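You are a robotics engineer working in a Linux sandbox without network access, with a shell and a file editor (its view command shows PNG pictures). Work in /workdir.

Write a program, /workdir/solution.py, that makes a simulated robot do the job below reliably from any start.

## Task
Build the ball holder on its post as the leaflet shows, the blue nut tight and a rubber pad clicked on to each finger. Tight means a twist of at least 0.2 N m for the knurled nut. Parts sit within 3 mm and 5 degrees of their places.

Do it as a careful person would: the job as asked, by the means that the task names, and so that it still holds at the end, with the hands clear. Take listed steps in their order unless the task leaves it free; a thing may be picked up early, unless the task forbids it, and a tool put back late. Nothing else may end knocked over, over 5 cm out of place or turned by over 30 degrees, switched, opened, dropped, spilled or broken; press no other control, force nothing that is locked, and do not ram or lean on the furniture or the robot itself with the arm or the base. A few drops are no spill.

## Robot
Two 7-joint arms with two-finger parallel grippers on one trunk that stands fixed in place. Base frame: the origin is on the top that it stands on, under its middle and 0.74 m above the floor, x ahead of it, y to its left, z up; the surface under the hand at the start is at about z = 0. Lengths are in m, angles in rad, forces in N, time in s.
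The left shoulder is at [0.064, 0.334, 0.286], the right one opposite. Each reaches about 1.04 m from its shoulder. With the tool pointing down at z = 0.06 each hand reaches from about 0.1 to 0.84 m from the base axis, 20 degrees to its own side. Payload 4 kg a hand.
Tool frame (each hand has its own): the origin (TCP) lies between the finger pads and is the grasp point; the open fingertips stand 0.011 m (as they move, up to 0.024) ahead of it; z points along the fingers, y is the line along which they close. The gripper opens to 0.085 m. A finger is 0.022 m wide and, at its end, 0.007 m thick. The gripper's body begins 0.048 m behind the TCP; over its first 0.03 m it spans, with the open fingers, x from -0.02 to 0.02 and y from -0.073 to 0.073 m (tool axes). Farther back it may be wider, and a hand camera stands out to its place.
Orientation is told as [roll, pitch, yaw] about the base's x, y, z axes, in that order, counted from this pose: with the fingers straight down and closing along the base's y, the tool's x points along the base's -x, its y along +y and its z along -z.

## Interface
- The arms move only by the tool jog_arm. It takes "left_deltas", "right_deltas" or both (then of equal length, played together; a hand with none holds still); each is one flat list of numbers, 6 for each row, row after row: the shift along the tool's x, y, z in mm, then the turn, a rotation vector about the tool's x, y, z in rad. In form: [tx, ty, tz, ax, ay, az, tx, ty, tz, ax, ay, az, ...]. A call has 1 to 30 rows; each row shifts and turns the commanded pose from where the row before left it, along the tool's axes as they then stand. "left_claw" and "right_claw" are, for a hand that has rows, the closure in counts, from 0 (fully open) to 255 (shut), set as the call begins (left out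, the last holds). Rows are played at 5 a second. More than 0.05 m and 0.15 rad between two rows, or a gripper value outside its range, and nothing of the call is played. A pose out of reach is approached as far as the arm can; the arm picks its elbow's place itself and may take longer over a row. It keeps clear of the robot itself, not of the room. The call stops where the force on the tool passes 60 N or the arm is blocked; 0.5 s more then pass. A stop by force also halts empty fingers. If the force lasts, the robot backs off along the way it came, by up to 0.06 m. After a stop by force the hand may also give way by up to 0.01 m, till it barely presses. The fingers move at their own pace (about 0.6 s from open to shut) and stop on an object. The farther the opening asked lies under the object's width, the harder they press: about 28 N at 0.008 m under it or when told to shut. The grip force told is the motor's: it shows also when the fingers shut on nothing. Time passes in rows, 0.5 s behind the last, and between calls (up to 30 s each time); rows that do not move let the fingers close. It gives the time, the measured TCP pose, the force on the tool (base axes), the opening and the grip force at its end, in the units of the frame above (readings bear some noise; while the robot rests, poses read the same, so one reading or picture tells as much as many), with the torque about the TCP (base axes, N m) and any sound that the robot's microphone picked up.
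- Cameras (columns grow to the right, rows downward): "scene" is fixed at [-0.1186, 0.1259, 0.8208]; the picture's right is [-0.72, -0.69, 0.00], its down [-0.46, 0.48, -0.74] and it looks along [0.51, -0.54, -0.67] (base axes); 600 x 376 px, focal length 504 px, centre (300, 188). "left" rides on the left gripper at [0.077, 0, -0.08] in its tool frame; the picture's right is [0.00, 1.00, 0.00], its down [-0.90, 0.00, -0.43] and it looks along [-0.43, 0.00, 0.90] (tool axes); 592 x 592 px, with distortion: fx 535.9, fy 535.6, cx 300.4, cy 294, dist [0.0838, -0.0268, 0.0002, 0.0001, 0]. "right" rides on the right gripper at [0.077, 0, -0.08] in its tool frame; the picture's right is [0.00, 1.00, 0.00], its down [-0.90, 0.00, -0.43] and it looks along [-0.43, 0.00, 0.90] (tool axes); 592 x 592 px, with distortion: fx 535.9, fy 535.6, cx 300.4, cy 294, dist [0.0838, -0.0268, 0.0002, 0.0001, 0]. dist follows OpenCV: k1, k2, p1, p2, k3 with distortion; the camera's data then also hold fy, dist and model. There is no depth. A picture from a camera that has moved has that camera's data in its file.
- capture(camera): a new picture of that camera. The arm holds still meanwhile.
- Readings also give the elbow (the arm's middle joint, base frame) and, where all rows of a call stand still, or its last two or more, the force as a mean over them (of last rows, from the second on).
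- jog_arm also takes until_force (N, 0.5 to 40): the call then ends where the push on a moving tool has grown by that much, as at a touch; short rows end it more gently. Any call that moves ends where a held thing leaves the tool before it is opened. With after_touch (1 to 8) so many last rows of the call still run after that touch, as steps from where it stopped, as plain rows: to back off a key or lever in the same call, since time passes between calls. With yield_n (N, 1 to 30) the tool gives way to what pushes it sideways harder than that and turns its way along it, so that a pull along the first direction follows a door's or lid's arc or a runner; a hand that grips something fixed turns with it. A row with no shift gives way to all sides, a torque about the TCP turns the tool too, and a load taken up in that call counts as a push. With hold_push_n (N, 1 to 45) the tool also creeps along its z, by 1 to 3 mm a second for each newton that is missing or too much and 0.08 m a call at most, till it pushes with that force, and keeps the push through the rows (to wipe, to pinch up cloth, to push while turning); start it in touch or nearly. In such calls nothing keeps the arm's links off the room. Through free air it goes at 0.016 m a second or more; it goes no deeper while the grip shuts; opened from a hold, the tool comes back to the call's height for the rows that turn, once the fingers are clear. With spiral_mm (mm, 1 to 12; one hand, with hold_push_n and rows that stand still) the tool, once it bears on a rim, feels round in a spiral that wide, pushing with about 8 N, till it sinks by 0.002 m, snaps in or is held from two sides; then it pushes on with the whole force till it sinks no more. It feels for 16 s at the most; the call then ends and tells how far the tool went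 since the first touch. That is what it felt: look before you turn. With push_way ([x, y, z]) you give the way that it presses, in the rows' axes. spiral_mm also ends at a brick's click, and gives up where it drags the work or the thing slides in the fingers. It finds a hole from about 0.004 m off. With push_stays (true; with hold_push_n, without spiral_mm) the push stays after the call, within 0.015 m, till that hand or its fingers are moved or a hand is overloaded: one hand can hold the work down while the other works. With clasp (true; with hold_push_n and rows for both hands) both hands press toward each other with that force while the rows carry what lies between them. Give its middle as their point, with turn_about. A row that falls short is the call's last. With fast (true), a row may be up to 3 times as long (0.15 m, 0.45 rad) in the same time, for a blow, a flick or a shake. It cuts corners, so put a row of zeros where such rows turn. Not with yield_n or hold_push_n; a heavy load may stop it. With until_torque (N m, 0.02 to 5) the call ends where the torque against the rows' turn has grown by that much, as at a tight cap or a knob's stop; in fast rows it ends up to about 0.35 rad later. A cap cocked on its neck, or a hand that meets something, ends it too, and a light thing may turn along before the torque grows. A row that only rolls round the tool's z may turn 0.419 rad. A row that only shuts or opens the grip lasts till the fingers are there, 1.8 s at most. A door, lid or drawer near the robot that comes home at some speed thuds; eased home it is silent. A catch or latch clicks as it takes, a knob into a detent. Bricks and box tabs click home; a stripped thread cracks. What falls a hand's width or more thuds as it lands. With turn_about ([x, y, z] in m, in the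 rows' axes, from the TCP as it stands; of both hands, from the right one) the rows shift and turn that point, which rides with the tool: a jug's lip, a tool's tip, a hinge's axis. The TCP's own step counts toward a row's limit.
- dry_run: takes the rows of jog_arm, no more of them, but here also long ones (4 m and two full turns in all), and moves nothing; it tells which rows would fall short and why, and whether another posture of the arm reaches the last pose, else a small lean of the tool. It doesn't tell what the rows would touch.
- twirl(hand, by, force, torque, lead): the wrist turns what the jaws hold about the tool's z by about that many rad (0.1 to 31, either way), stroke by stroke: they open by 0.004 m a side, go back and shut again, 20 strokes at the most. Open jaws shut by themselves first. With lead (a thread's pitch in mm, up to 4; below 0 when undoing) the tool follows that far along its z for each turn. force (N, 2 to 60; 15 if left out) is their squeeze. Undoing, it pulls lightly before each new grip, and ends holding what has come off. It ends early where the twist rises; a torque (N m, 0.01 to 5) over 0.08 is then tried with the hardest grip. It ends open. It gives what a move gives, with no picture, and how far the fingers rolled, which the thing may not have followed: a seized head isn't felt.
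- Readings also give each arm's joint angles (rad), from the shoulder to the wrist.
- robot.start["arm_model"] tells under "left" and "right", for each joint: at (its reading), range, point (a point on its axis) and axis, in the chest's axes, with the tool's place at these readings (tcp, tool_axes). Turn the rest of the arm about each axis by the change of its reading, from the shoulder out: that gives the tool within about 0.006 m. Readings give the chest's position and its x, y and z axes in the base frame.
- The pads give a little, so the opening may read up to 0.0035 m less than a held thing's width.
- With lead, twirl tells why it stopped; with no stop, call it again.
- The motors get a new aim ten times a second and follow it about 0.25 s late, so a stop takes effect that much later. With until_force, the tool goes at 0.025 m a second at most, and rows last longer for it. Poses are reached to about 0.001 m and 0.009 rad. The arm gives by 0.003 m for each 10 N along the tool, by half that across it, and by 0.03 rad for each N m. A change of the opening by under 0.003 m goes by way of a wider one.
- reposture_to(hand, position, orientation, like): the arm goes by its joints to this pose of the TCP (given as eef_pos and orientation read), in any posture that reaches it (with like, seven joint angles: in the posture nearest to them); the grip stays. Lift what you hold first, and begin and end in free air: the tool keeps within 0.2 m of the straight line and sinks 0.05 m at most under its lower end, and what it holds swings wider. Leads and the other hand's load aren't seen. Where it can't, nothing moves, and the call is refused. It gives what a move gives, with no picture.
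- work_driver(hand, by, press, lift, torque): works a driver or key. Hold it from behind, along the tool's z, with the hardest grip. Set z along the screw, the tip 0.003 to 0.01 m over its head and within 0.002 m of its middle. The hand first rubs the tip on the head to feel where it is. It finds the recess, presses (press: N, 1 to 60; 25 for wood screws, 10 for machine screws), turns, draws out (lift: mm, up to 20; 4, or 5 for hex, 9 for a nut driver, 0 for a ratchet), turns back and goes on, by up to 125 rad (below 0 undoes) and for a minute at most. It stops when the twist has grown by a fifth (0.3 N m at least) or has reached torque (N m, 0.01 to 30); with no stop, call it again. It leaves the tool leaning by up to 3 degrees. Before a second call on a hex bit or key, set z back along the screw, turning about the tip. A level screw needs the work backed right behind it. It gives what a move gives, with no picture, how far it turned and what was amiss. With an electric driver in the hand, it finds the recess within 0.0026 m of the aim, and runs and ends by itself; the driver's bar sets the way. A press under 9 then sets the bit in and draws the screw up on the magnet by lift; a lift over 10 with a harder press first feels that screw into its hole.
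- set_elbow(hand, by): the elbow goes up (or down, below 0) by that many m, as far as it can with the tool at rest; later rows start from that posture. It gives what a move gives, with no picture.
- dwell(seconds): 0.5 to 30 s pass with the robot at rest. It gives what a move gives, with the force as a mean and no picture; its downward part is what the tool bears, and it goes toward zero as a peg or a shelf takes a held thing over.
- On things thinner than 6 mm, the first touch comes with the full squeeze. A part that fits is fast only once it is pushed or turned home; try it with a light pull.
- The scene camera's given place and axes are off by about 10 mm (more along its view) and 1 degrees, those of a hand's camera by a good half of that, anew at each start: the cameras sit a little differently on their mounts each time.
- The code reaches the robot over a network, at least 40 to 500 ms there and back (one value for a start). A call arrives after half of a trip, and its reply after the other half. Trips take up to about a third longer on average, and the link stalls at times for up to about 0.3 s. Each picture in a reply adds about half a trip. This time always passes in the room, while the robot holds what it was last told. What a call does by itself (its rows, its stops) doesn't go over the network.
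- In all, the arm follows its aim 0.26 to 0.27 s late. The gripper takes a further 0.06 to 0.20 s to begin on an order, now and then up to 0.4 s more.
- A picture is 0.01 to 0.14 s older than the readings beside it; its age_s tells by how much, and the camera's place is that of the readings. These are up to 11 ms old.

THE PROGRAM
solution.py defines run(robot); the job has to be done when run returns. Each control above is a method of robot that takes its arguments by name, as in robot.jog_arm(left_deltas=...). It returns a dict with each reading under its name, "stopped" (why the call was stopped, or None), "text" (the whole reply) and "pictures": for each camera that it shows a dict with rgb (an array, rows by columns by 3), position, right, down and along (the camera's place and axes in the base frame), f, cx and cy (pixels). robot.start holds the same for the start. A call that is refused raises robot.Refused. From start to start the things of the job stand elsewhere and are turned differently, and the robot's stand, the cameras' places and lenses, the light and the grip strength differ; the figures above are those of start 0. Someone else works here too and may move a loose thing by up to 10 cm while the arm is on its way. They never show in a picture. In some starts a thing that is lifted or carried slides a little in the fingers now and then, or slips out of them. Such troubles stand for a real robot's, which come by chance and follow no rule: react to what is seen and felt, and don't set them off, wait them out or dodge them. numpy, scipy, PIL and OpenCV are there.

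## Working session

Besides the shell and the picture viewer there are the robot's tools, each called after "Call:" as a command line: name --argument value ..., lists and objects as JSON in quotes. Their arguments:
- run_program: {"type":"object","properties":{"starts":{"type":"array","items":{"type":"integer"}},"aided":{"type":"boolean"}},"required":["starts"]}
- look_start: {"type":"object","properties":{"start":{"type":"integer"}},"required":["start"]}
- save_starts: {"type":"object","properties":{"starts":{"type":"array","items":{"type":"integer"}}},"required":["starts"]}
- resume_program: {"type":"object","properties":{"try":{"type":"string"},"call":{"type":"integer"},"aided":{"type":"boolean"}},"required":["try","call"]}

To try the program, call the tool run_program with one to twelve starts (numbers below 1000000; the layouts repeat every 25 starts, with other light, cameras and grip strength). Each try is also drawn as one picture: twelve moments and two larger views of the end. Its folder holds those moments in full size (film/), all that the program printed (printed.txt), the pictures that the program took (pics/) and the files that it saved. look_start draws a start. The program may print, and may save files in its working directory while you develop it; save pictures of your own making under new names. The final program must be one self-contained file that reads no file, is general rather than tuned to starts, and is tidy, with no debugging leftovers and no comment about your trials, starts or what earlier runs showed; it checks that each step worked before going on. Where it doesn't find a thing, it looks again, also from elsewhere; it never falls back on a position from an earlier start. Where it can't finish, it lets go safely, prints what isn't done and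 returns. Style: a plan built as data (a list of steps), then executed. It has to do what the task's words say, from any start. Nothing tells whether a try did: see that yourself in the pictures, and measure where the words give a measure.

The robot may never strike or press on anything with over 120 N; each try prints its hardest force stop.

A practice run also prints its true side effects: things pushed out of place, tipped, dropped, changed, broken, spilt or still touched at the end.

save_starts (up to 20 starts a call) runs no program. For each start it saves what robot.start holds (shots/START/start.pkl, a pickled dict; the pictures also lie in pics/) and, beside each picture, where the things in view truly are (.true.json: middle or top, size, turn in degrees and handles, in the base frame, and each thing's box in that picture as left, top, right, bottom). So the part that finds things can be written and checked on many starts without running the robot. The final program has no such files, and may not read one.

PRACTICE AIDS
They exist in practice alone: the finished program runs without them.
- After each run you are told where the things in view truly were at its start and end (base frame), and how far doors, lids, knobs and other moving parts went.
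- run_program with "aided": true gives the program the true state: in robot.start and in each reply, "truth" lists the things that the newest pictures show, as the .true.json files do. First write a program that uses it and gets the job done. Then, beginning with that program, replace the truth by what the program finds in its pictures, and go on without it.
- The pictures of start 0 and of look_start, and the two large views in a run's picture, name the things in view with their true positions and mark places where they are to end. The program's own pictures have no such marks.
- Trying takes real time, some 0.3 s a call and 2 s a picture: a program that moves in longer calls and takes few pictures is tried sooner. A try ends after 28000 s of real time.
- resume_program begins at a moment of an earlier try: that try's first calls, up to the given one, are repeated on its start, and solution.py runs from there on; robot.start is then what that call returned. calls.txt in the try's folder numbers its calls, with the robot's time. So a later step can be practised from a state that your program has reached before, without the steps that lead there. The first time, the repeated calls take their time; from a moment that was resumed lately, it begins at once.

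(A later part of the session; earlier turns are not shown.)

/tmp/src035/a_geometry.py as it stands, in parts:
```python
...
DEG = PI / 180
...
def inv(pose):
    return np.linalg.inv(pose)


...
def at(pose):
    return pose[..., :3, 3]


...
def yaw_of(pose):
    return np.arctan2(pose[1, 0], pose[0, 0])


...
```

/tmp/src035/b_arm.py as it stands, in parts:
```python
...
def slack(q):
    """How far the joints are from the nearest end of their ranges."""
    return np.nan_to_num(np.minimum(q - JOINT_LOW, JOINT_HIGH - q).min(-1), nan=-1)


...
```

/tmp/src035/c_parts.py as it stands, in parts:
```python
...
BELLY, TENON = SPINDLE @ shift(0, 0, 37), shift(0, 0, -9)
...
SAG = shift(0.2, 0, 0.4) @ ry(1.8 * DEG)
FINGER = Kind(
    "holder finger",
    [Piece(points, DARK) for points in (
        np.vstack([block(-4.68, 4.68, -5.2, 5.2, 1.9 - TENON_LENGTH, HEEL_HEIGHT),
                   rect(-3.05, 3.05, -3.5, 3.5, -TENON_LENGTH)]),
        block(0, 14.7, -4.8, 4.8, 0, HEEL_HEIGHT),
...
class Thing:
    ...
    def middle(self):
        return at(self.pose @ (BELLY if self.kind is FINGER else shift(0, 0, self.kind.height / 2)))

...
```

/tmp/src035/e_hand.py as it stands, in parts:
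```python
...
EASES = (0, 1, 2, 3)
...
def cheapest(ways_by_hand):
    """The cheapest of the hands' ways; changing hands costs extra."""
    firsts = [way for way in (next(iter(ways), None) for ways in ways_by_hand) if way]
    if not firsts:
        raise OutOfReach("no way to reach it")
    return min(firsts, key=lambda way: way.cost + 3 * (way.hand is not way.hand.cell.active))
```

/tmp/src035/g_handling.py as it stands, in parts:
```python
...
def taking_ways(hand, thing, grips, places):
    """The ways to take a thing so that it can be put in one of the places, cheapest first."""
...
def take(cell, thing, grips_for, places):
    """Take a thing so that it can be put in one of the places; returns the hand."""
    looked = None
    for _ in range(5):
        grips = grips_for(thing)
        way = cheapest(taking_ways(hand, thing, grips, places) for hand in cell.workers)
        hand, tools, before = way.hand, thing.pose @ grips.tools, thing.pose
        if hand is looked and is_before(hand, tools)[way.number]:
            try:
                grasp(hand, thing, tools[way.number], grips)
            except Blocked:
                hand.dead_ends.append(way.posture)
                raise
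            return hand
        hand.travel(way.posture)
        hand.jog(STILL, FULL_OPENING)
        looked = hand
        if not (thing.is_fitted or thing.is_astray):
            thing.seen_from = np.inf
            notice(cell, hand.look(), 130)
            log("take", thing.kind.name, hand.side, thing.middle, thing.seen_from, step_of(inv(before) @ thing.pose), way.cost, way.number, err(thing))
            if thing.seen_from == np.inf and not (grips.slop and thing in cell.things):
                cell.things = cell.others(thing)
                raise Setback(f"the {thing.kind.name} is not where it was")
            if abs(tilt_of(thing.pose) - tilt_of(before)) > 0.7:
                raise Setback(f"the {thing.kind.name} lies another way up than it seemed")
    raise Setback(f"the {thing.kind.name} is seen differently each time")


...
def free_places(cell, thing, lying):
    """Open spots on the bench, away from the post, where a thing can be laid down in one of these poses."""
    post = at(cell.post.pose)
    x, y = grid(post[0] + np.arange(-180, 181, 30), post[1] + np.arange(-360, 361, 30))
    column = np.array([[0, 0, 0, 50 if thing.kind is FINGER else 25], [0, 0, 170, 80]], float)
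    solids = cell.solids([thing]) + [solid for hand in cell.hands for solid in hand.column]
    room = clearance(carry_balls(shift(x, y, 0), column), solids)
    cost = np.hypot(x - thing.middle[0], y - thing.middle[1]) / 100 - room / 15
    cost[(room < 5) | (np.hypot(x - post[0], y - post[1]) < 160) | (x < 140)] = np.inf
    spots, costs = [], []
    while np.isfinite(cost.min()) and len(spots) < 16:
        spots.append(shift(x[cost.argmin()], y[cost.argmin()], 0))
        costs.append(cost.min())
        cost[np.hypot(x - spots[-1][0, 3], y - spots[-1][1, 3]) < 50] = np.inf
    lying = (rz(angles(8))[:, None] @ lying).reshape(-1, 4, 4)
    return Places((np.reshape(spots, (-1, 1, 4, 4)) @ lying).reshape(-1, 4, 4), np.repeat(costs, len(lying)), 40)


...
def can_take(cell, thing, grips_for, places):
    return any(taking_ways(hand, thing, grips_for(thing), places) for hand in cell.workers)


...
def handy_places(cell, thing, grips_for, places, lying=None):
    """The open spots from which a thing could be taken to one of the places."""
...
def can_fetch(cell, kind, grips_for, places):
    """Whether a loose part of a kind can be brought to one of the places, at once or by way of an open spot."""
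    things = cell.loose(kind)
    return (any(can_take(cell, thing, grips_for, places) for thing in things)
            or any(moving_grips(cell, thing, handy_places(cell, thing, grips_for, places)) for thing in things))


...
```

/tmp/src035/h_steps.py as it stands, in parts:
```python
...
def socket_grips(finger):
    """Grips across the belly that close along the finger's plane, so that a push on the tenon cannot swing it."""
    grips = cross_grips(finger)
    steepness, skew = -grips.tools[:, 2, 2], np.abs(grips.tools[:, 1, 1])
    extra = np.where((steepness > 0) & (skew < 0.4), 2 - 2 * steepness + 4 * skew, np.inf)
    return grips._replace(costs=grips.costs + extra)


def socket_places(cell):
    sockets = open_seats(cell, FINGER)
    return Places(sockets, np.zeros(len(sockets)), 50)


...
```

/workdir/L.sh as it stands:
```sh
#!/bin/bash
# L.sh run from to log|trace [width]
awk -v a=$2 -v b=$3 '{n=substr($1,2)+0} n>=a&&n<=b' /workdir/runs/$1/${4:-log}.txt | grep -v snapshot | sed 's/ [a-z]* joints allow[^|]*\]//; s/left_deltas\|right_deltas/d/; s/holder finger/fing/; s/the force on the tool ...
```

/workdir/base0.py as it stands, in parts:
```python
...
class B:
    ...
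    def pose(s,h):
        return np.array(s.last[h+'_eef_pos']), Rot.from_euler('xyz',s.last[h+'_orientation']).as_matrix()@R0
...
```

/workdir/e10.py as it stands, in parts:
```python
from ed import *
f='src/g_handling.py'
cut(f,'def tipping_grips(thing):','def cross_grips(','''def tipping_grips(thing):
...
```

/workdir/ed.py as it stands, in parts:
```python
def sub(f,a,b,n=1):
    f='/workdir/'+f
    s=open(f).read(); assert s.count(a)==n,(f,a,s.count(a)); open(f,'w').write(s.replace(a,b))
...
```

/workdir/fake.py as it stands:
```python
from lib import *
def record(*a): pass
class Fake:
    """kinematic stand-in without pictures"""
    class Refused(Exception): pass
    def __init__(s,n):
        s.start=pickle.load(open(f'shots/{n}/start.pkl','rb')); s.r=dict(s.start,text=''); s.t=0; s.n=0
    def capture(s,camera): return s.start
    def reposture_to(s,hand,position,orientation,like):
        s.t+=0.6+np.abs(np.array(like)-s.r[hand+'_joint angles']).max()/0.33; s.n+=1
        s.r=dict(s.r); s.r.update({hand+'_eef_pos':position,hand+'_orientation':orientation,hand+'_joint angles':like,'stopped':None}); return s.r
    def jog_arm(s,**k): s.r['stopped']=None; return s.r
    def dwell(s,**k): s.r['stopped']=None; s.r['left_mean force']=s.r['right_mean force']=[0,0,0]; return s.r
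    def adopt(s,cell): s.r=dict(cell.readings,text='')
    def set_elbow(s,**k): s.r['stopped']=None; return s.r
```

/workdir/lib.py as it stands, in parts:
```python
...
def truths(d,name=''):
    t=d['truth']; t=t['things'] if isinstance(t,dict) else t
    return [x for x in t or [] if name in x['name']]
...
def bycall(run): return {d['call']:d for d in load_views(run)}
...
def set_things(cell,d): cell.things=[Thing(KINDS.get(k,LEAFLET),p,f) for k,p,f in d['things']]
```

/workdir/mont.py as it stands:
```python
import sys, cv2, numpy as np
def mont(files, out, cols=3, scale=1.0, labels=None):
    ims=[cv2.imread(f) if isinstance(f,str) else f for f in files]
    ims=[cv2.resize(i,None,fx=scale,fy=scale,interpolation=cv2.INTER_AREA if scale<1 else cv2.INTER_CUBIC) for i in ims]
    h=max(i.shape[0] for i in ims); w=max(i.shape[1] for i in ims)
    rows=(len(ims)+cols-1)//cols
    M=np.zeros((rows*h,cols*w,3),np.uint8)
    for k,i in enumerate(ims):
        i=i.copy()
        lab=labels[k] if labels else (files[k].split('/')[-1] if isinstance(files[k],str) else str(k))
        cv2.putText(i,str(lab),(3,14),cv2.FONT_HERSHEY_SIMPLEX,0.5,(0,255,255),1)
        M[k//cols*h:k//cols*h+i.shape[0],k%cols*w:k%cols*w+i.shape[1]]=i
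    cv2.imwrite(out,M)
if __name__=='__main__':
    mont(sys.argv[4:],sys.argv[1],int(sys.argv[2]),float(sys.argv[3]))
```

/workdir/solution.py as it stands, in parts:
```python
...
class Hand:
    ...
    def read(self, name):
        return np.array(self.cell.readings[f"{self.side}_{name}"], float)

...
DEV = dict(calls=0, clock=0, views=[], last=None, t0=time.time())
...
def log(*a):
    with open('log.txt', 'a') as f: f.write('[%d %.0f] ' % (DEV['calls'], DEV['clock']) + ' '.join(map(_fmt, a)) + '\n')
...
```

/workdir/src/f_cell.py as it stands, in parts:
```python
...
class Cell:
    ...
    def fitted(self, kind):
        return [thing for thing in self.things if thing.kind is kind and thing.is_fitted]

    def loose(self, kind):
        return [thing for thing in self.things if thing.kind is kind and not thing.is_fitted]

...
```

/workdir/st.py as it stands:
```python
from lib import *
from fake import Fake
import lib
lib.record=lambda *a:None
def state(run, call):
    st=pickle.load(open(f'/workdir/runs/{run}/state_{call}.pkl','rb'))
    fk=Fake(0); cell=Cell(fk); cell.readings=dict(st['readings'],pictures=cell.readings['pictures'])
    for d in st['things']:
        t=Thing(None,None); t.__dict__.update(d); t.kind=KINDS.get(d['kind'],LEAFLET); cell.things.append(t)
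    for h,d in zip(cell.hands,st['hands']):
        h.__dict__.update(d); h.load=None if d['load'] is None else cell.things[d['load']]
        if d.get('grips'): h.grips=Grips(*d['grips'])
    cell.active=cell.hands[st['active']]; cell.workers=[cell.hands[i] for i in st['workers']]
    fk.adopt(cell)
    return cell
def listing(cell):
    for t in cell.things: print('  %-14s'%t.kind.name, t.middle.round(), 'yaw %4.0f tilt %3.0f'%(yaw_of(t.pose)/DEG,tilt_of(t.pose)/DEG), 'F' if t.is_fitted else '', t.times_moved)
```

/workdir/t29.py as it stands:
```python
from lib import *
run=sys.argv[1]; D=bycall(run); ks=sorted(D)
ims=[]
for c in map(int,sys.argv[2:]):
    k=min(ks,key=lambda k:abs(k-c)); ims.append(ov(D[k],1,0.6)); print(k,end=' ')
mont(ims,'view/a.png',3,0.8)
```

```bash
cd /workdir; grep -E "SETBACK|CRASH|hub|gone|new" runs/035_start171/log.txt | cut -c1-200 | awk 'NR<=70'
```

```text
[64 107] new finger stand [290.11 234.71   9.  ] 1.00 1.00 0
[64 107] new holder finger [140.01 151.    10.6 ] 0.98 1.00 0
[64 107] new clamp disc [ 22.26 143.37   3.5 ] 1.00 0.59 0
[64 107] new rubber pad [147.86 223.87   5.  ] 1.00 1.00 0
[64 107] new hub [396.87 192.77  10.  ] 0.99 1.00 0
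[64 107] new holder finger [401.77 109.08  10.6 ] 0.99 0.80 0
[64 107] new holder finger [ 217.94 -103.39   10.6 ] 0.89 1.00 0
[64 107] new holder finger [294.93  50.94  10.6 ] 0.84 1.00 0
[64 107] new rubber pad [375.13 -56.59   5.  ] 1.00 1.00 0
[64 107] new rubber pad [372.16   6.3    5.  ] 1.00 1.00 0
[64 107] new rubber pad [89.41 10.36  5.  ] 1.00 0.76 0
[64 107] new holder finger [102.73 -83.53  10.6 ] 0.84 1.00 0
[64 107] new finger stand [ 307.98 -217.9     9.  ] 0.99 0.82 0
[64 107] new knurled nut [ 214.96 -290.37    6.  ] 1.00 1.00 0
[64 107] new rubber pad [ 140.92 -229.81    5.  ] 1.00 1.00 0
[64 107] new holder finger [ 376.65 -179.98   10.6 ] 0.82 1.00 0
[64 107] new rubber pad [ 384.88 -237.22    5.  ] 0.95 0.90 0
[64 107] survey Counter({'holder finger': 6, 'rubber pad': 6, 'finger stand': 2, 'post': 1, 'leaflet': 1, 'clamp disc': 1, 'hub': 1, 'knurled nut': 1})
[126 251] take hub left [396.4  193.54  10.  ] 204.49 [-0.33 -0.67  0.    0.    0.   -0.  ] 1.65 1 E[  -0.6   -0.5    0.  -179.9    0. ]
[130 259] grasp hub 57.30 [0.  0.6 1.7]
[133 261] hold hub (0.98, 0.98) 0.87 [-0.  0.  0.  0.  0.  0.] E[  -0.2    0.1    0.4 -179.9    0.2]
[134 264] SETBACK put the hub on the post Dropped('the part left the fingers')
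[140 273] seat hub 0.08 1.00 [ 0.04 -0.09 -0.86]
[206 399] SETBACK put the hub on the post Setback('no hub is to be found')
[212 416] seat hub 0.08 1.00 [ 0.08 -0.21 -0.61]
[278 540] SETBACK put the hub on the post Setback('no hub is to be found')
[284 556] seat hub 0.08 1.00 [ 0.01 -0.13 -0.67]
[350 681] SETBACK put the hub on the post Setback('no hub is to be found')
[356 699] seat hub 0.08 1.00 [ 0.08 -0.45  3.43]
[422 823] SETBACK put the hub on the post Setback('no hub is to be found')
[428 838] seat hub 0.08 1.00 [ 0.3  -0.44  7.57]
[494 958] SETBACK put the hub on the post Setback('no hub is to be found')
[500 975] seat hub 0.07 1.00 [ 0.11 -0.11 -0.75]
[566 1096] SETBACK put the hub on the post Setback('no hub is to be found')
[572 1112] seat hub 0.08 1.00 [ 0.28 -0.48  7.47]
[638 1227] SETBACK put the hub on the post Setback('no hub is to be found')
```

```bash
cd /workdir && grep -E "SETBACK|CRASH|gone|new|stray|relay|snapshot" runs/035_start168/log.txt | cut -c1-170 | tail -n +18 | head -90
```

```text
[61 114] new clamp disc [  44.78 -157.44    3.5 ] 1.00 1.00 0
[61 114] new rubber pad [ 260.56 -294.49    5.  ] 1.00 1.00 0
[61 114] == snapshot find the parts
[76 166] relay holder finger [144.89 129.78  11.86] 1.16
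[95 210] relay knurled nut [ 264.26 -369.48    8.32] 2.32
[114 251] relay rubber pad [444.93  -9.45   4.34] -0.66
[133 302] relay rubber pad [414.54 -40.88   4.19] -0.81
[152 368] relay rubber pad [ 325.23 -280.29    4.81] -0.19
[156 375] == snapshot clear the space round the post
[179 424] == snapshot hub
[183 429] == snapshot put the hub on the post
[207 481] == snapshot holder finger
[232 540] == snapshot holder finger
[256 591] == snapshot holder finger
[271 633] relay holder finger [ 438.22 -466.85   11.63] 0.69
[297 689] == snapshot holder finger
[313 767] relay holder finger [225.93 140.34  11.8 ] 1.18
[317 774] SETBACK put the six fingers in the hub OutOfReach('no way to reach it')
[334 846] relay holder finger [226.16 139.47  11.05] 0.28
[342 864] SETBACK put the six fingers in the hub OutOfReach('no way to reach it')
[360 940] relay holder finger [225.04 140.24  11.32] 0.76
[364 948] SETBACK put the six fingers in the hub OutOfReach('no way to reach it')
[380 1020] relay holder finger [225.52 139.37  11.44] 1.08
[384 1027] SETBACK put the six fingers in the hub OutOfReach('no way to reach it')
[401 1099] relay holder finger [224.81 140.26  11.22] 0.83
[405 1106] SETBACK put the six fingers in the hub OutOfReach('no way to reach it')
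[422 1177] relay holder finger [225.13 139.57  11.35] 0.88
[426 1184] SETBACK put the six fingers in the hub OutOfReach('no way to reach it')
[443 1252] relay holder finger [224.6  140.23  11.38] 0.51
[447 1259] SETBACK put the six fingers in the hub OutOfReach('no way to reach it')
[464 1330] relay holder finger [225.69 139.35   8.68] -1.86
[468 1338] SETBACK put the six fingers in the hub OutOfReach('no way to reach it')
[485 1405] relay holder finger [225.37 139.77  11.47] 0.73
[489 1412] SETBACK put the six fingers in the hub OutOfReach('no way to reach it')
[506 1485] relay holder finger [226.4  140.13  10.69] 0.32
[510 1492] SETBACK put the six fingers in the hub OutOfReach('no way to reach it')
[527 1560] relay holder finger [225.73 139.9   11.48] 0.81
[535 1576] SETBACK put the six fingers in the hub OutOfReach('no way to reach it')
[553 1653] relay holder finger [224.86 140.12  10.69] 0.29
[557 1660] SETBACK put the six fingers in the hub OutOfReach('no way to reach it')
[574 1734] relay holder finger [226.34 140.07  10.83] 0.44
[578 1741] SETBACK put the six fingers in the hub OutOfReach('no way to reach it')
[595 1815] relay holder finger [225.79 139.89  11.31] 0.77
[599 1823] SETBACK put the six fingers in the hub OutOfReach('no way to reach it')
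[616 1892] relay holder finger [224.92 139.94  10.51] -0.10
[620 1899] SETBACK put the six fingers in the hub OutOfReach('no way to reach it')
[637 1969] relay holder finger [224.55 140.4   10.99] -2.46
[641 1976] SETBACK put the six fingers in the hub OutOfReach('no way to reach it')
[645 1992] == snapshot let go
```

```bash
cd /workdir && ./L.sh 035_start171 128 141 trace 260; cat > /tmp/t.py <<'EOF'
from lib import *
D=bycall('035_start171')
last=None
for c,d in D.items():
    if c>=133 and c<300:
        t=truths(d,'hub')
        if t: print(c,[(np.array(x['centre'])*1000,x['tilt']) for x in t if 'centre' in x])
EOF
PYTHONPATH=. python /tmp/t.py | head -20; ./L.sh 035_start168 297 345 log 220
```

```text
[128 255.9] jog_arm {'d': [0.43, -0.69, 49.49, 0.0, 0.0, -0.0, 3], 'until_force': 5.0} -> [395.3 193. 29. ] w70.4 F[0.5, -0.4, 0.1] M[-0.04, 0.02, 0.0]
[129 257.0] jog_arm {'d': [-0.68, -0.29, 0.35, 0.0, 0.0, -0.0, 2], 'until_force': 5.0} -> [396.8 193. 29. ] w70.4 F[0.5, -0.2, 0.8] M[0.0, -0.01, 0.04]
[130 258.8] jog_arm {'d': [0.0, 0.0, 0.0, 0.0, 0.0, 0.0, 1], 'left_claw': 255} -> [396.8 192.9 29.1] w57.3 F[0.01, -0.12, 1.71] M[0.03, 0.04, -0.01]
[131 259.9] jog_arm {'d': [-0.0, -0.01, -3.0, -0.0, 0.0, -0.0, 2], 'until_force': 20} -> [396.7 192.9 30.9] w57.3 F[-0.5, 0.4, -0.7] M[0.02, 0.03, -0.02]
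[132 261.2] jog_arm {'d': [0.0, 0.0, -35.0, -0.0, 0.0, -0.0, 3]} -> [397.6 194. 67.5] w57.3 F[0.4, -0.3, -1.3] M[-0.01, 0.03, 0.02]
[133 261.2] capture {'camera': 'left'}
[134 264.4] reposture_to {'position': [0.268, 0.047, 0.16], 'orientation': [-0.009, 0.014, 0.019]} -> [267.7 46.3 160.5] w0.1 F[0.0, 0.8, -1.0] M[-0.01, -0.02, -0.03] dq0.01 heard: thud | stopped (left hand): the held thing left the tool; the commanded pose is
[135 267.1] reposture_to {'position': [0.281, 0.08, 0.313], 'orientation': [0.005, 0.456, 1.043]} -> [281.6 79.9 313.6] w0.1 F[-0.1, -0.7, -0.8] M[0.02, -0.01, -0.02] dq0.05 
[136 268.6] jog_arm {'d': [0.0, 0.0, 0.0, 0.0, 0.0, 0.0, 1], 'left_claw': 0} -> [281.5 79.9 313.3] w85.2 F[0.1, 0.2, 0.08] M[-0.06, 0.0, 0.02]
[137 268.6] capture {'camera': 'left'}
[138 272.4] reposture_to {'position': [0.228, 0.053, 0.213], 'orientation': [0.005, 0.456, 1.043]} -> [228.1 52.6 213.2] w85.2 F[-0.1, -0.5, 0.8] M[-0.01, 0.0, 0.02] dq0.04 
[139 273.2] jog_arm {'d': [0.0, 0.0, 0.0, 0.0, 0.0, 0.0, 1], 'left_claw': 0} -> [228.5 52.8 213.5] w85.2 F[0.02, 0.21, -0.07] M[0.0, 0.0, 0.0]
[140 273.2] capture {'camera': 'left'}
[141 276.7] reposture_to {'position': [0.197, 0.255, 0.305], 'orientation': [0.282, 0.441, 0.64]} -> [197. 254.6 304.9] w85.2 F[0.3, -0.4, 0.1] M[0.0, 0.0, 0.0] dq0.09 
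[297 689] confirm fing 0.81 0.71 [-0.21 -0.02 0.31 0.13 -0.3 0.98] E[ 0.3 0.1 -0.6 -0.6 -0.5]
[301 728] take fing right [272.48 127.03 10.6 ] 181.08 [ 1.04 0.97 -0.02 -0.05 -0. -0.05] 15.72 60 E[-0.1 0.3 0.3 0.3 -1.8]
[305 752] grasp fing 20.50 [0. 0. 0.]
[308 756] hold fing (0.78, 0.83, 0.79) 0.82 [ 0.01 -0.02 0.04 -0.15 -0.77 -0.3 ] E[-0.2 -0.2 0.6 0.6 -2.1]
[309 760] carry 12 12.28 [ 1.14 0.67 -0.01 1.77 -0.21 0.61 -0.99]
[311 761] hold fing (0.70, 0.69, 0.73) 0.76 [0. 0. 0. 0. 0. 0.] E[-0. -0.3 0.5 -0.1 -2.5]
[313 767] relay fing [225.93 140.34 11.8 ] 1.18
[317 774] SETBACK put the six fingers in the hub OutOfReach('no way to reach it')
[322 812] take fing right [225.84 142.7 10.6 ] 182.72 [ 0.11 -0.04 0.2 -0.01 0. -0. ] 11.00 60 E[0.2 0.3 0.1 0.6 1.1]
[326 832] grasp fing 20.40 [ 0.3 -0.5 -0.2]
[329 836] hold fing (0.59, 0.65, 0.68) 0.73 [-0.06 0.01 -0.3 -0.06 -0.22 0.71] E[ 0. -0.2 0.5 -0.1 1.1]
[330 839] carry 12 10.64 [ 1.1 0.65 -0.01 1.85 -0.35 0.52 -0.81]
[332 840] hold fing (0.70, 0.68, 0.66) 0.75 [ 0. 0. -0. 0. 0. -0.] E[ 0.1 -0. 0.5 -0.3 1.2]
[334 846] relay fing [226.16 139.47 11.05] 0.28
[342 864] take fing right [226.5 139.93 10.6 ] 294.03 [-0.03 -1.23 -0.72 0.06 -0. 0.06] 11.01 39 E[ 0.8 -0.3 0.2 0.1 0.6]
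[342 864] SETBACK put the six fingers in the hub OutOfReach('no way to reach it')Traceback (most recent call last):
  File "/tmp/t.py", line 1, in <module>
    from lib import *
  File "/workdir/lib.py", line 6, in <module>
    for _f in sorted(glob.glob('/workdir/src/[a-z]_*.py')): exec(compile(open(_f).read(),_f,'exec'))
                                                            ~~~~^^^^^^^^^^^^^^^^^^^^^^^^^^^^^^^^^^^^
  File "/workdir/src/a_geometry.py", line 17, in <module>
    import cv2
ModuleNotFoundError: No module named 'cv2'
```

View /workdir/runs/035_start171/film.png

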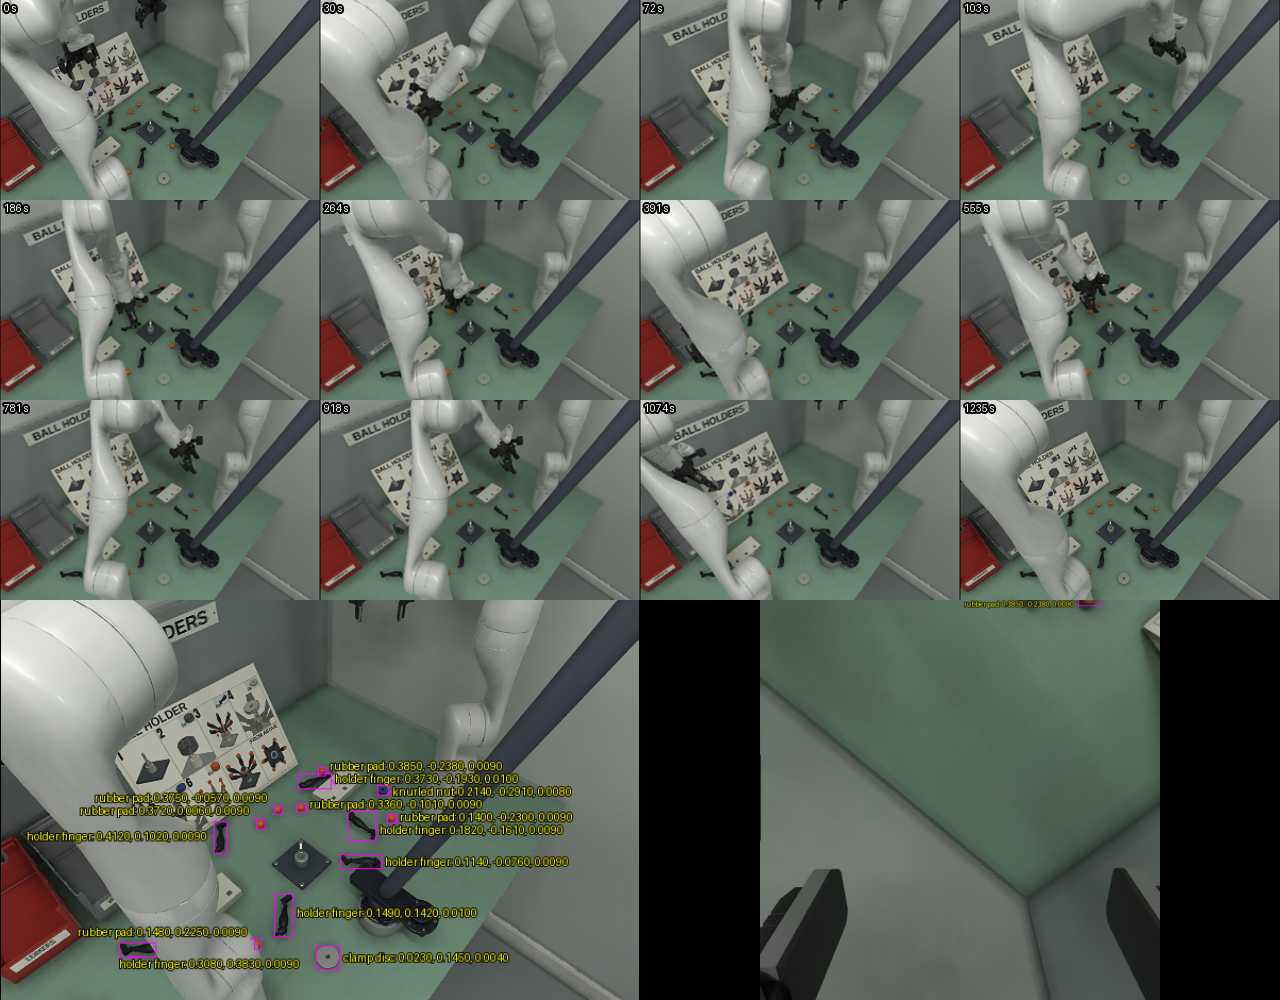

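```bash
cd /workdir && echo $PYTHONPATH; cat > t62.py <<'EOF'
from lib import *
D=bycall('035_start171')
for c,d in D.items():
    if c>=133:
        t=truths(d,'hub')
        if t: print(c,[(np.array(x['centre'])*1000,x['tilt']) for x in t if 'centre' in x], at(d['tool']).round())
print(list(D)[:60])
EOF
python t62.py | head -30
```

```text
133 [(array([398., 194.,  51.]), 0)] [398. 194.  68.]
137 [(array([460., 241.,  29.]), 90)] [282.  80. 313.]
140 [(array([460., 241.,  29.]), 90)] [228.  53. 214.]
143 [(array([460., 241.,  29.]), 90)] [197. 255. 305.]
146 [(array([460., 241.,  29.]), 90)] [358. 333. 314.]
149 [(array([460., 241.,  29.]), 90)] [373.  42. 314.]
152 [(array([460., 241.,  29.]), 90)] [166.  25. 314.]
155 [(array([460., 241.,  29.]), 90)] [ 158. -238.  313.]
158 [(array([460., 241.,  29.]), 90)] [ 359. -227.  313.]
161 [(array([460., 241.,  29.]), 90)] [186. 259. 338.]
164 [(array([460., 241.,  29.]), 90)] [340. 335. 344.]
167 [(array([460., 241.,  29.]), 90)] [358.  53. 344.]
170 [(array([460., 241.,  29.]), 90)] [159.  42. 343.]
173 [(array([460., 241.,  29.]), 90)] [ 158. -238.  344.]
176 [(array([460., 241.,  29.]), 90)] [ 358. -226.  343.]
179 [(array([460., 241.,  29.]), 90)] [ 210. -329.  263.]
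182 [(array([460., 241.,  29.]), 90)] [ 192. -250.  257.]
185 [(array([460., 241.,  29.]), 90)] [225. -78. 257.]
188 [(array([460., 241.,  29.]), 90)] [310. -97. 257.]
191 [(array([460., 241.,  29.]), 90)] [462. -29. 256.]
194 [(array([460., 241.,  29.]), 90)] [478. 195. 266.]
197 [(array([460., 241.,  29.]), 90)] [262. 134. 270.]
200 [(array([460., 241.,  29.]), 90)] [178. 114. 270.]
203 [(array([460., 241.,  29.]), 90)] [192. 333. 266.]
206 [(array([460., 241.,  29.]), 90)] [262. 394. 270.]
209 [(array([460., 241.,  29.]), 90)] [257. 430. 313.]
212 [(array([460., 241.,  29.]), 90)] [244.  43. 213.]
215 [(array([460., 241.,  29.]), 90)] [198. 254. 304.]
218 [(array([460., 241.,  29.]), 90)] [358. 333. 313.]
221 [(array([460., 241.,  29.]), 90)] [374.  42. 313.]Exception ignored on flushing sys.stdout:
BrokenPipeError: [Errno 32] Broken pipe
```

```bash
cd /workdir && python t29.py 035_start171 146 149 164 167 191 194; grep -E "SETBACK" runs/035_start1{78,72,60,62,64,66}/log.txt | cut -c1-170;  grep -E "centre|twist|harder" runs/035_start1{78,72,60,62,64,66}/log.txt | cut -c1-150
```

```text
146 149 164 167 191 194 runs/035_start178/log.txt:[94 188] SETBACK clear the space round the post Dropped('the part left the fingers')
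runs/035_start178/log.txt:[110 220] SETBACK clear the space round the post Dropped('the part left the fingers')
runs/035_start178/log.txt:[267 525] SETBACK put the six fingers in the hub Setback('the holder finger does not go in')
runs/035_start160/log.txt:[285 484] SETBACK put the six fingers in the hub Setback('the finger sticks in the hub')
runs/035_start164/log.txt:[105 207] SETBACK put the hub on the post Setback('the jaws did not close on the hub')
runs/035_start164/log.txt:[198 426] SETBACK put the six fingers in the hub Dropped('the part left the fingers')
runs/035_start166/log.txt:[282 572] SETBACK put the six fingers in the hub Setback('the finger sticks in the hub')
runs/035_start178/log.txt:[241 467] recentred [ 4.27  0.48  5.43 -0.3   1.38 -0.4 ]
runs/035_start178/log.txt:[251 493] recentred [ 2.03 -2.21  4.64 -0.27  0.34  0.36]
runs/035_start178/log.txt:[262 519] recentred [ 1.9  -0.46  6.83 -0.07  0.71  0.7 ]
runs/035_start178/log.txt:[426 892] centre 1.02
runs/035_start178/log.txt:[514 1165] twist None [ 0.02  0.01 -0.02]
runs/035_start178/log.txt:[524 1220] twirl the twist at the wrist rose to the torque asked for [315.4  19.2 103.5] [ 1.31  0.59  0.55  1.86 -0.42  0.8
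runs/035_start178/log.txt:[526 1224] twist None [ 0.   -0.04  0.09]
runs/035_start178/log.txt:[536 1298] twist stopped in row 3 (right hand): the torque grew by the amount asked; the commanded pose is now the measured 
runs/035_start172/log.txt:[405 942] centre 0.80
runs/035_start172/log.txt:[469 1193] twist None [ 0.03 -0.04  0.02]
runs/035_start172/log.txt:[478 1256] twirl the twist at the wrist rose to the torque asked for [315.2  20.3 103.1] [ 0.51  0.57 -0.53  1.93  0.41  0.7
runs/035_start172/log.txt:[480 1259] twist stopped in row 3 (left hand): the torque grew by the amount asked; the commanded pose is now the measured o
runs/035_start160/log.txt:[417 740] centre 0.25
runs/035_start160/log.txt:[501 1000] twist None [ 0.03  0.   -0.02]
runs/035_start160/log.txt:[511 1067] twirl the twist at the wrist rose to the torque asked for [ 314.6 -480.3  103.3] [ 0.17  0.43  0.93  2.31 -0.61  
runs/035_start160/log.txt:[513 1069] twist stopped in row 3 (right hand): the torque grew by the amount asked; the commanded pose is now the measured 
runs/035_start162/log.txt:[352 788] centre 1.78
runs/035_start162/log.txt:[433 1077] twist None [0.   0.11 0.03]
runs/035_start162/log.txt:[442 1141] twirl the twist at the wrist rose to the torque asked for [315.2  19.9 103. ] [ 0.56  0.55 -0.45  1.94  0.35  0.7
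runs/035_start162/log.txt:[444 1143] twist stopped in row 3 (left hand): the torque grew by the amount asked; the commanded pose is now the measured o
runs/035_start164/log.txt:[432 1008] recentred [-0.24  0.28  3.67 -0.09  0.02  0.05]
runs/035_start164/log.txt:[443 1044] recentred [-0.68 -1.33 14.49 -0.    0.29 -0.2 ]
runs/035_start164/log.txt:[466 1077] centre -2.31
runs/035_start164/log.txt:[543 1345] twist None [-0.02 -0.03  0.02]
runs/035_start164/log.txt:[552 1401] twirl the twist at the wrist rose to the torque asked for [ 314.7 -480.3  103.6] [ 0.2   0.45  0.97  2.3  -0.61  
runs/035_start164/log.txt:[554 1404] twist stopped in row 3 (right hand): the torque grew by the amount asked; the commanded pose is now the measured 
runs/035_start166/log.txt:[507 1046] centre 0.02
runs/035_start166/log.txt:[596 1336] twist None [0. 0. 0.]
runs/035_start166/log.txt:[604 1388] twirl the twist at the wrist rose to the torque asked for [215.1 -80.1 103.1] [ 0.57  0.85 -1.06  1.8   0.86  1.0
runs/035_start166/log.txt:[606 1390] twist stopped in row 2 (left hand): the torque grew by the amount asked; the commanded pose is now the measured o
```

View /workdir/view/a.png

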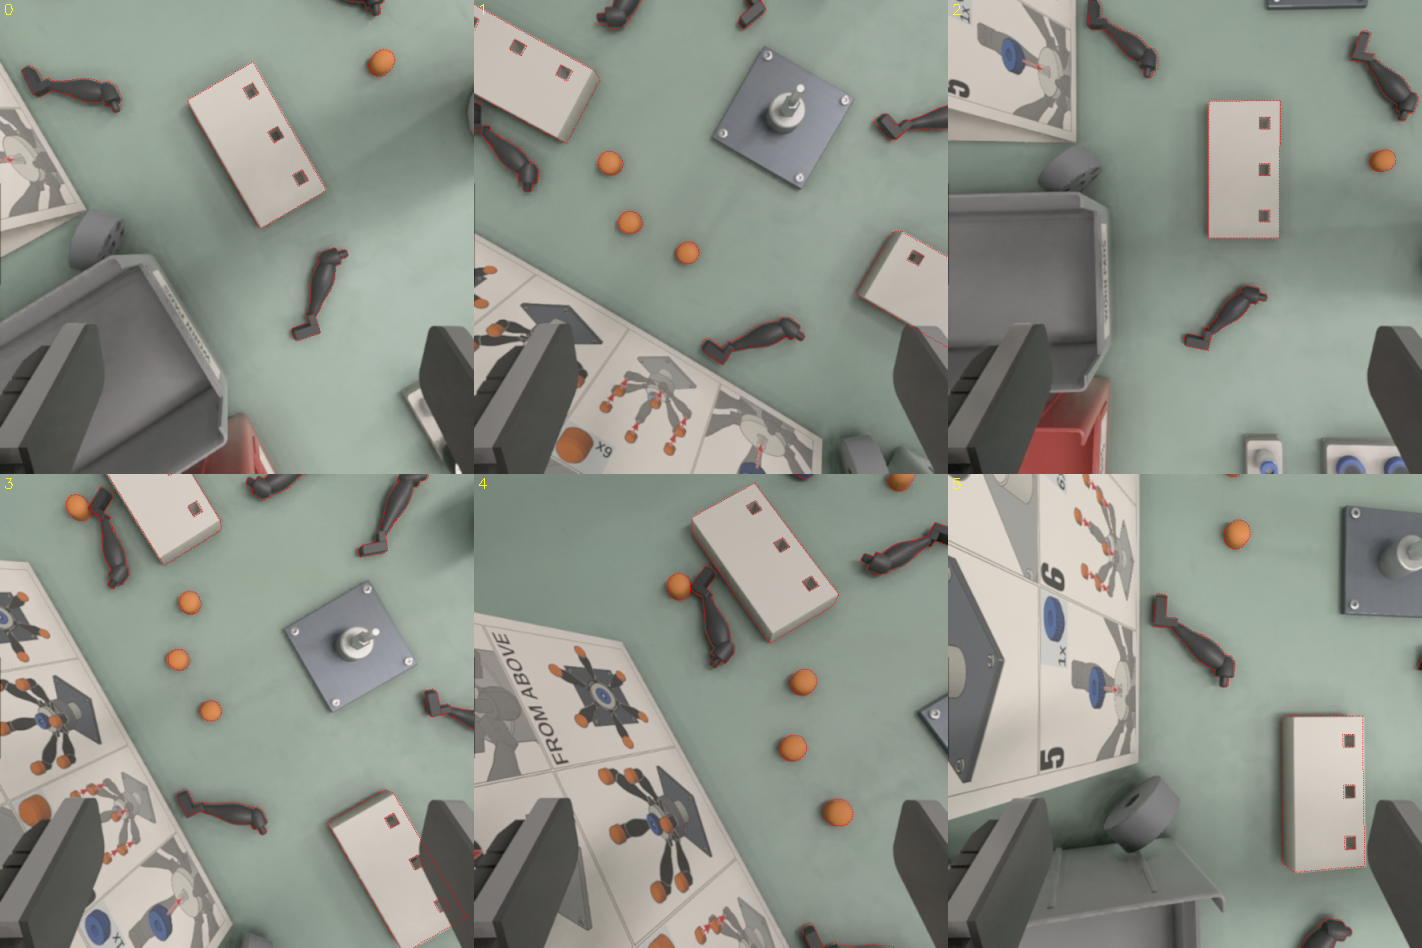

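```bash
cd /workdir && cat > t63.py <<'EOF'
from st import *
cell=state('035_start168',297); D=bycall('035_start168')
listing(cell)
for c in (317,338,364):
    d=D[min(D,key=lambda k:abs(k-c))]; set_things(cell,d)
    for t in cell.loose(FINGER):
        print(c,t.middle.round(),'yaw',round(yaw_of(t.pose)/DEG),(t.pose@BELLY)[2,:3],[can_take(cell,t,socket_grips,socket_places(cell)._replace(ease=e)) for e in EASES])
t=min(cell.loose(FINGER),key=lambda t:-t.middle[1])
for e in (0,1,2):
    t0=time.time(); pl=socket_places(cell)._replace(ease=e); h=handy_places(cell,t,socket_grips,pl)
    ok=np.flatnonzero(np.isfinite(h.costs)); print(e,len(ok),round(time.time()-t0),[(at(h.poses[i])[:2].round().tolist(),round(yaw_of(h.poses[i])/DEG),round(h.costs[i],1)) for i in ok[np.argsort(h.costs[ok])][:8]])
    if len(ok): print((h.poses[ok[0]]@BELLY)[2,:3])
    for f in cell.fitted(FINGER):
        cell.things.remove(f); so=pl._replace(poses=(f.pose@inv(SAG))[None],costs=np.zeros(1)); u=can_fetch(cell,FINGER,socket_grips,so); cell.things.append(f)
        print('  socket',round(yaw_of(f.pose)/DEG),'useful',u,'heel',can_take(cell,f,heel_grips,pl))
EOF
python t63.py; grep -h Dropped runs/0[23]*_start*/log.txt | sed 's/.*SETBACK//' | sort | uniq -c; ls -d runs/02[0-9]_* runs/03[0235]_* | wc -l
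```

```text
  post           [ 265. -130.    4.] yaw    0 tilt   0 F 0
  leaflet        [ 510. -165.    0.] yaw    0 tilt   0 F 0
  finger stand   [340.  85.   9.] yaw   -0 tilt   0  0
  holder finger  [273. 128.  11.] yaw  -96 tilt 102  0
  holder finger  [ 210. -163.   84.] yaw -150 tilt   2 F 0
  holder finger  [ 266. -195.   84.] yaw  -90 tilt   2 F 0
  rubber pad     [290. 249.   5.] yaw   -4 tilt   0  0
  rubber pad     [445. -10.   5.] yaw    6 tilt   0  1
  hub            [ 265. -130.   44.] yaw  -30 tilt   0 F 0
  finger stand   [ 405. -272.    9.] yaw  -16 tilt   0  0
  holder finger  [321. -98.  84.] yaw   30 tilt   2 F 0
  holder finger  [ 321. -162.   84.] yaw  -30 tilt   2 F 1
  knurled nut    [ 264. -368.    6.] yaw    7 tilt   0  1
  rubber pad     [415. -41.   5.] yaw   -9 tilt   0  1
  rubber pad     [ 325. -280.    5.] yaw  -44 tilt   0  1
  rubber pad     [ 188. -307.    5.] yaw   -4 tilt   0  0
  holder finger  [145. 131.  11.] yaw  -56 tilt  91  1
  clamp disc     [  45. -157.    4.] yaw   -5 tilt   0  0
  rubber pad     [ 260. -295.    5.] yaw   11 tilt   0  0
317 [225. 140.  11.] yaw -146 [0.07 0.99 0.1 ] [True, True, True, True]
317 [145. 131.  11.] yaw -56 [0.08 0.99 0.1 ] [False, True, True, True]
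338 [225. 140.  11.] yaw -146 [0.07 0.99 0.1 ] [True, True, True, True]
338 [144. 130.  11.] yaw -57 [0.07 0.99 0.08] [False, True, True, True]
364 [225. 140.  11.] yaw -146 [0.07 0.99 0.1 ] [True, True, True, True]
364 [145. 131.  11.] yaw -57 [0.08 0.99 0.1 ] [False, True, True, True]
0 43 0 [([208.0, -20.0], 124, np.float64(10.8)), ([179.0, -10.0], 79, np.float64(11.1)), ([274.0, 143.0], -146, np.float64(11.1)), ([166.0, 17.0], 34, np.float64(11.4)), ([196.0, 137.0], 34, np.float64(11.8)), ([205.0, 166.0], -11, np.float64(12.0)), ([196.0, 77.0], 34, np.float64(12.1)), ([232.0, 179.0], -56, np.float64(12.3))]
[0.07 0.99 0.1 ]
  socket -150 useful False heel True
  socket -90 useful True heel True
  socket 30 useful True heel True
  socket -30 useful False heel True
1 43 1 [([208.0, -20.0], 124, np.float64(10.8)), ([179.0, -10.0], 79, np.float64(11.1)), ([274.0, 143.0], -146, np.float64(11.1)), ([166.0, 17.0], 34, np.float64(11.4)), ([196.0, 137.0], 34, np.float64(11.8)), ([205.0, 166.0], -11, np.float64(12.0)), ([196.0, 77.0], 34, np.float64(12.1)), ([232.0, 179.0], -56, np.float64(12.3))]
[0.07 0.99 0.1 ]
  socket -150 useful False heel True
  socket -90 useful True heel True
  socket 30 useful True heel True
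  socket -30 useful False heel True
2 43 0 [([208.0, -20.0], 124, np.float64(10.2)), ([179.0, -10.0], 79, np.float64(10.5)), ([274.0, 143.0], -146, np.float64(10.5)), ([166.0, 17.0], 34, np.float64(10.8)), ([196.0, 137.0], 34, np.float64(11.2)), ([205.0, 166.0], -11, np.float64(11.4)), ([196.0, 77.0], 34, np.float64(11.5)), ([232.0, 179.0], -56, np.float64(11.7))]
[0.07 0.99 0.1 ]
  socket -150 useful False heel True
  socket -90 useful True heel True
  socket 30 useful True heel True
  socket -30 useful False heel True
      1     raise Dropped("the part left the fingers")
      2  a Dropped('the part left the fingers')
      4  clear the space round the post Dropped('the part left the fingers')
      4  click a pad on to each finger Dropped('the part left the fingers')
      1  put the disc on the fingers' heels Dropped('the part left the fingers')
      1  put the hub on the post Dropped('the part left the fingers')
     26  put the six fingers in the hub Dropped('injected')
     12  put the six fingers in the hub Dropped('the part left the fingers')
      1 <run_path>.Dropped: the part left the fingers
67
```

```bash
cd /workdir && cat > t63.py <<'EOF'
from st import *
cell=state('035_start168',297); D=bycall('035_start168')
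for c in (322,342,368,389):
    k=min(D,key=lambda k:abs(k-c)); d=D[k]; set_things(cell,d)
    for t in cell.loose(FINGER):
        if t.middle[0]>200: print(k,t.middle.round(1),'yaw',round(yaw_of(t.pose)/DEG,1),(t.pose@BELLY)[2,:3],[[len(taking_ways(h,t,socket_grips(t),socket_places(cell)._replace(ease=e))) for h in cell.workers] for e in EASES])
print([h.side for h in cell.workers], cell.active.side, [len(h.dead_ends) for h in cell.hands])
t=max(cell.loose(FINGER),key=lambda t:t.middle[0])
for h in cell.workers:
    for w in taking_ways(h,t,socket_grips(t),socket_places(cell)._replace(ease=1)): print(h.side,w.cost,w.number,w.posture,slack(w.posture))
EOF
python t63.py
```

```text
322 [226.  142.7  10.6] yaw -148.6 [0.28 0.96 0.04] [[0, 0], [1, 0], [2, 0], [2, 0]]
342 [226.1 140.4  10.6] yaw -146.9 [-0.    1.    0.08] [[1, 0], [1, 0], [3, 0], [3, 0]]
369 [224.3 140.3  10.6] yaw -146.3 [0.17 0.98 0.1 ] [[0, 0], [1, 0], [2, 0], [2, 0]]
389 [225.  139.   10.6] yaw -146.7 [0.17 0.98 0.1 ] [[0, 0], [1, 0], [2, 0], [2, 0]]
['right', 'left'] right [0, 0]
right 13.316782492199248 41 [ 1.37  1.04 -0.7   1.44  1.13  1.58  0.86] 0.28251573522078344
```

```bash
cd /workdir && cat > e1.py <<'EOF'
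from ed import *
sub('src/g_handling.py', """        way = cheapest(taking_ways(hand, thing, grips, places) for hand in cell.workers)
""", """        options = ([taking_ways(hand, thing, grips, places._replace(ease=ease)) for hand in cell.workers]
                   for ease in EASES[places.ease:])
        way = cheapest(next(filter(any, options), []))
""")
sub('src/g_handling.py', '''    """Open spots on the bench, away from the post, where a thing can be laid down in one of these poses."""
''', '''    """Open spots on the bench, away from the post, where a thing can be laid down in one of these poses.

    The more often it has been moved already, the more the choice is varied.
    """
''')
sub('src/g_handling.py', """    cost[(room < 5) |""", """    cost += np.random.default_rng(thing.times_moved).uniform(0, max(thing.times_moved - 1, 0), len(cost))
    cost[(room < 5) |""")
EOF
python e1.py && rm e1.py && cat > t63.py <<'EOF'
from st import *
cell=state('035_start168',297); D=bycall('035_start168')
d=D[322]; set_things(cell,d)
t=max(cell.loose(FINGER),key=lambda t:t.middle[0])
pl=socket_places(cell)
options = ([taking_ways(hand, t, socket_grips(t), pl._replace(ease=ease)) for hand in cell.workers] for ease in EASES[pl.ease:])
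print(cheapest(next(filter(any, options), [])))
for n in range(5):
    t.times_moved=n; h=handy_places(cell,t,socket_grips,pl); i=h.costs.argmin(); print(n,at(h.poses[i]).round(),round(yaw_of(h.poses[i])/DEG))
EOF
python t63.py; sed -n 1,60p src/a_geometry.py; cat build.py
```

```text
Way(cost=np.float64(13.517880291217068), hand=<lib.Hand object at 0x7fb10b967620>, number=np.int64(39), posture=array([ 1.22,  1.15, -1.05,  1.68,  1.45,  1.74,  0.39]))
0 [208. -20.   6.] 124
1 [208. -20.   6.] 124
2 [208. -20.   6.] 124
3 [274. 143.   6.] -146
4 [208. -20.   6.] 124
"""Builds the ball holder on its post, as its leaflet shows.

The hand cameras are calibrated on the post's plate, and every part is found by
fitting its outline to the pictures. Grips and arm postures are planned so that a
part can go from where it lies straight to its seat; where it can't, it is first
laid down in a handier way. Each part is felt into its seat and then seen to sit
there. PLAN, at the end of the file, lists the steps.

Lengths are in mm, angles in rad, and poses are 4 x 4 matrices.
"""
import heapq
from collections import Counter, namedtuple
from contextlib import suppress
from functools import lru_cache, partial
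from itertools import chain, islice

import cv2
import numpy as np
from scipy.ndimage import gaussian_filter1d
from scipy.optimize import least_squares
from scipy.spatial.distance import cdist
from scipy.spatial.transform import Rotation

PI = np.pi
DEG = PI / 180


class Setback(Exception):
    """Something did not go as planned; the step may be tried again."""


# ---------------------------------------------------------------- geometry

def shift(x, y, z):
    x, y, z = np.broadcast_arrays(x, y, z)
    pose = np.tile(np.eye(4), x.shape + (1, 1))
    pose[..., 0, 3], pose[..., 1, 3], pose[..., 2, 3] = x, y, z
    return pose


def turn(axis, angle):
    i, j = (axis + 1) % 3, (axis + 2) % 3
    pose = np.tile(np.eye(4), np.shape(angle) + (1, 1))
    pose[..., i, i] = pose[..., j, j] = np.cos(angle)
    pose[..., j, i], pose[..., i, j] = np.sin(angle), -np.sin(angle)
    return pose


def rx(angle):
    return turn(0, angle)


def ry(angle):
    return turn(1, angle)


def rz(angle):
    return turn(2, angle)


"""build.py dev [extra.py] | final"""
import glob,sys,re
s=''.join(open(f).read() for f in sorted(glob.glob('/workdir/src/*.py')))
if sys.argv[1]=='dev':
    for f in sys.argv[2:]: s+='\n\n'+open(f).read()
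    s+=open('/workdir/dev.py').read()
else:
    s=''.join(l for l in s.splitlines(True) if not(l.strip().startswith('log(') or l.rstrip().endswith('# dev')))
compile(s,'solution.py','exec'); open('/workdir/solution.py','w').write(s); print(len(s.splitlines()),'lines')
```

```bash
cd /workdir && cat > e1.py <<'EOF'
from ed import *
sub('src/g_handling.py', "uniform(0, max(thing.times_moved - 1, 0), len(cost))", "uniform(0, 3 * max(thing.times_moved - 1, 0), len(cost))")
EOF
python e1.py && rm e1.py && python t63.py | tail -5; python build.py final; cat > chk.py <<'EOF'
import ast,re,builtins,collections
s=open('/workdir/solution.py').read(); t=ast.parse(s)
print('long',[i+1 for i,l in enumerate(s.splitlines()) if len(l)>120])
print('left',re.findall(r'\b(?:log\(|err\(|traceback|snapshot|record\(|DEV|truth|open\(|pickle)',s.replace('np.log(','')))
loads=collections.Counter(n.id for n in ast.walk(t) if isinstance(n,ast.Name) and isinstance(n.ctx,ast.Load))
attrs=collections.Counter(n.attr for n in ast.walk(t) if isinstance(n,ast.Attribute) and isinstance(n.ctx,ast.Load))
top=[]
for n in t.body:
    if isinstance(n,(ast.FunctionDef,ast.ClassDef)): top.append(n.name)
    elif isinstance(n,ast.Assign): top+=[x.id for g in n.targets for x in ast.walk(g) if isinstance(x,ast.Name)]
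    elif isinstance(n,(ast.Import,ast.ImportFrom)): top+=[a.asname or a.name for a in n.names]
print('unused top',[n for n in top if not loads[n]], 'twice',[n for n,c in collections.Counter(top).items() if c>1])
print('unused methods',[f.name for c in t.body if isinstance(c,ast.ClassDef) for f in c.body if isinstance(f,ast.FunctionDef) and not attrs[f.name] and not f.name.startswith('__')])
print('unused attrs',{n.attr for n in ast.walk(t) if isinstance(n,ast.Attribute) and isinstance(n.ctx,ast.Store) and not attrs[n.attr]})
for f in ast.walk(t):
    if isinstance(f,ast.FunctionDef):
        st={n.id for n in ast.walk(f) if isinstance(n,ast.Name) and isinstance(n.ctx,ast.Store)}|{a.arg for g in ast.walk(f) if isinstance(g,(ast.FunctionDef,ast.Lambda)) for a in g.args.args+([g.args.vararg] if g.args.vararg else [])+([g.args.kwarg] if g.args.kwarg else [])}|{g.name for g in ast.walk(f) if isinstance(g,(ast.FunctionDef,ast.ExceptHandler)) and g is not f and g.name}
        ld={n.id for n in ast.walk(f) if isinstance(n,ast.Name) and isinstance(n.ctx,ast.Load)}
        un=[x for x in st-ld if not x.startswith('_') and x!='self']; und=[x for x in ld-st-set(top) if not hasattr(builtins,x)]
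        if un or und: print(f.name,'unused',un,'undefined',und)
print('comments:'); print('\n'.join(l.strip() for l in s.splitlines() if '#' in l and '-----' not in l))
EOF
python chk.py
```

```text
0 [208. -20.   6.] 124
1 [208. -20.   6.] 124
2 [208. -20.   6.] 124
3 [274. 143.   6.] -146
4 [208. -20.   6.] 124
2057 lines
long []
left []
unused top [] twice []
unused methods []
unused attrs set()
plate_from unused [] undefined ['hand', 'cell']
misses unused [] undefined ['sights', 'tools', 'plate_from', 'views']
merit unused [] undefined ['kind', 'view']
is_plain unused [] undefined ['kind']
untidy unused [] undefined ['cell']
comments:
# The first joint is kept from swinging the arm behind the robot.
# A piece is a convex body, the rim of a face or the rim of a hole. Its cue is the
# mix of red, green and blue that rises outward across its edge.
# A solid is a box or an upright drum in its own frame, to be kept clear of.
# Tones are the ranges of green, blue and brightness, counted from the mat's.
# A holder finger's origin is where its tenon meets its heel, with x toward its knob.
# Until the disc clamps it, a finger leans outward in its socket.
# Cross-sections of a finger: frames with z along its tenon, spindle, knob and peg, and the radii there.
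# The leaflet leans back from its foot, which lies along its y axis.
# The workplace around the post: back wall, side wall, bins and the next station.
# Support is the share of the outline in view that lies on an edge; seen is the share in view.
# By how much the margins are lessened, one after the other, where no way keeps them.
# A way to one of several goals: its number, and the posture from which the tool goes straight to it.
# How far a part that is built in may be shifted and turned from where it was last known.
# How far a part may shift and turn between the jaws, along the tool's axes.
# Tool poses in a part's frame and their costs, the part's width there, the play beside each open jaw,
# and how much narrower the part may get if it turns between the jaws.
# Poses that a part may be put in, their costs, from how high it is lowered, and the ease allowed on the way.
# For each round part: its width, the height where the jaws meet it, and the height of their tips.
# The twist that the nut is tightened with, and the least that it must bear, in N m.
# How far round the post a finger's peg swings within the play of its socket.
```

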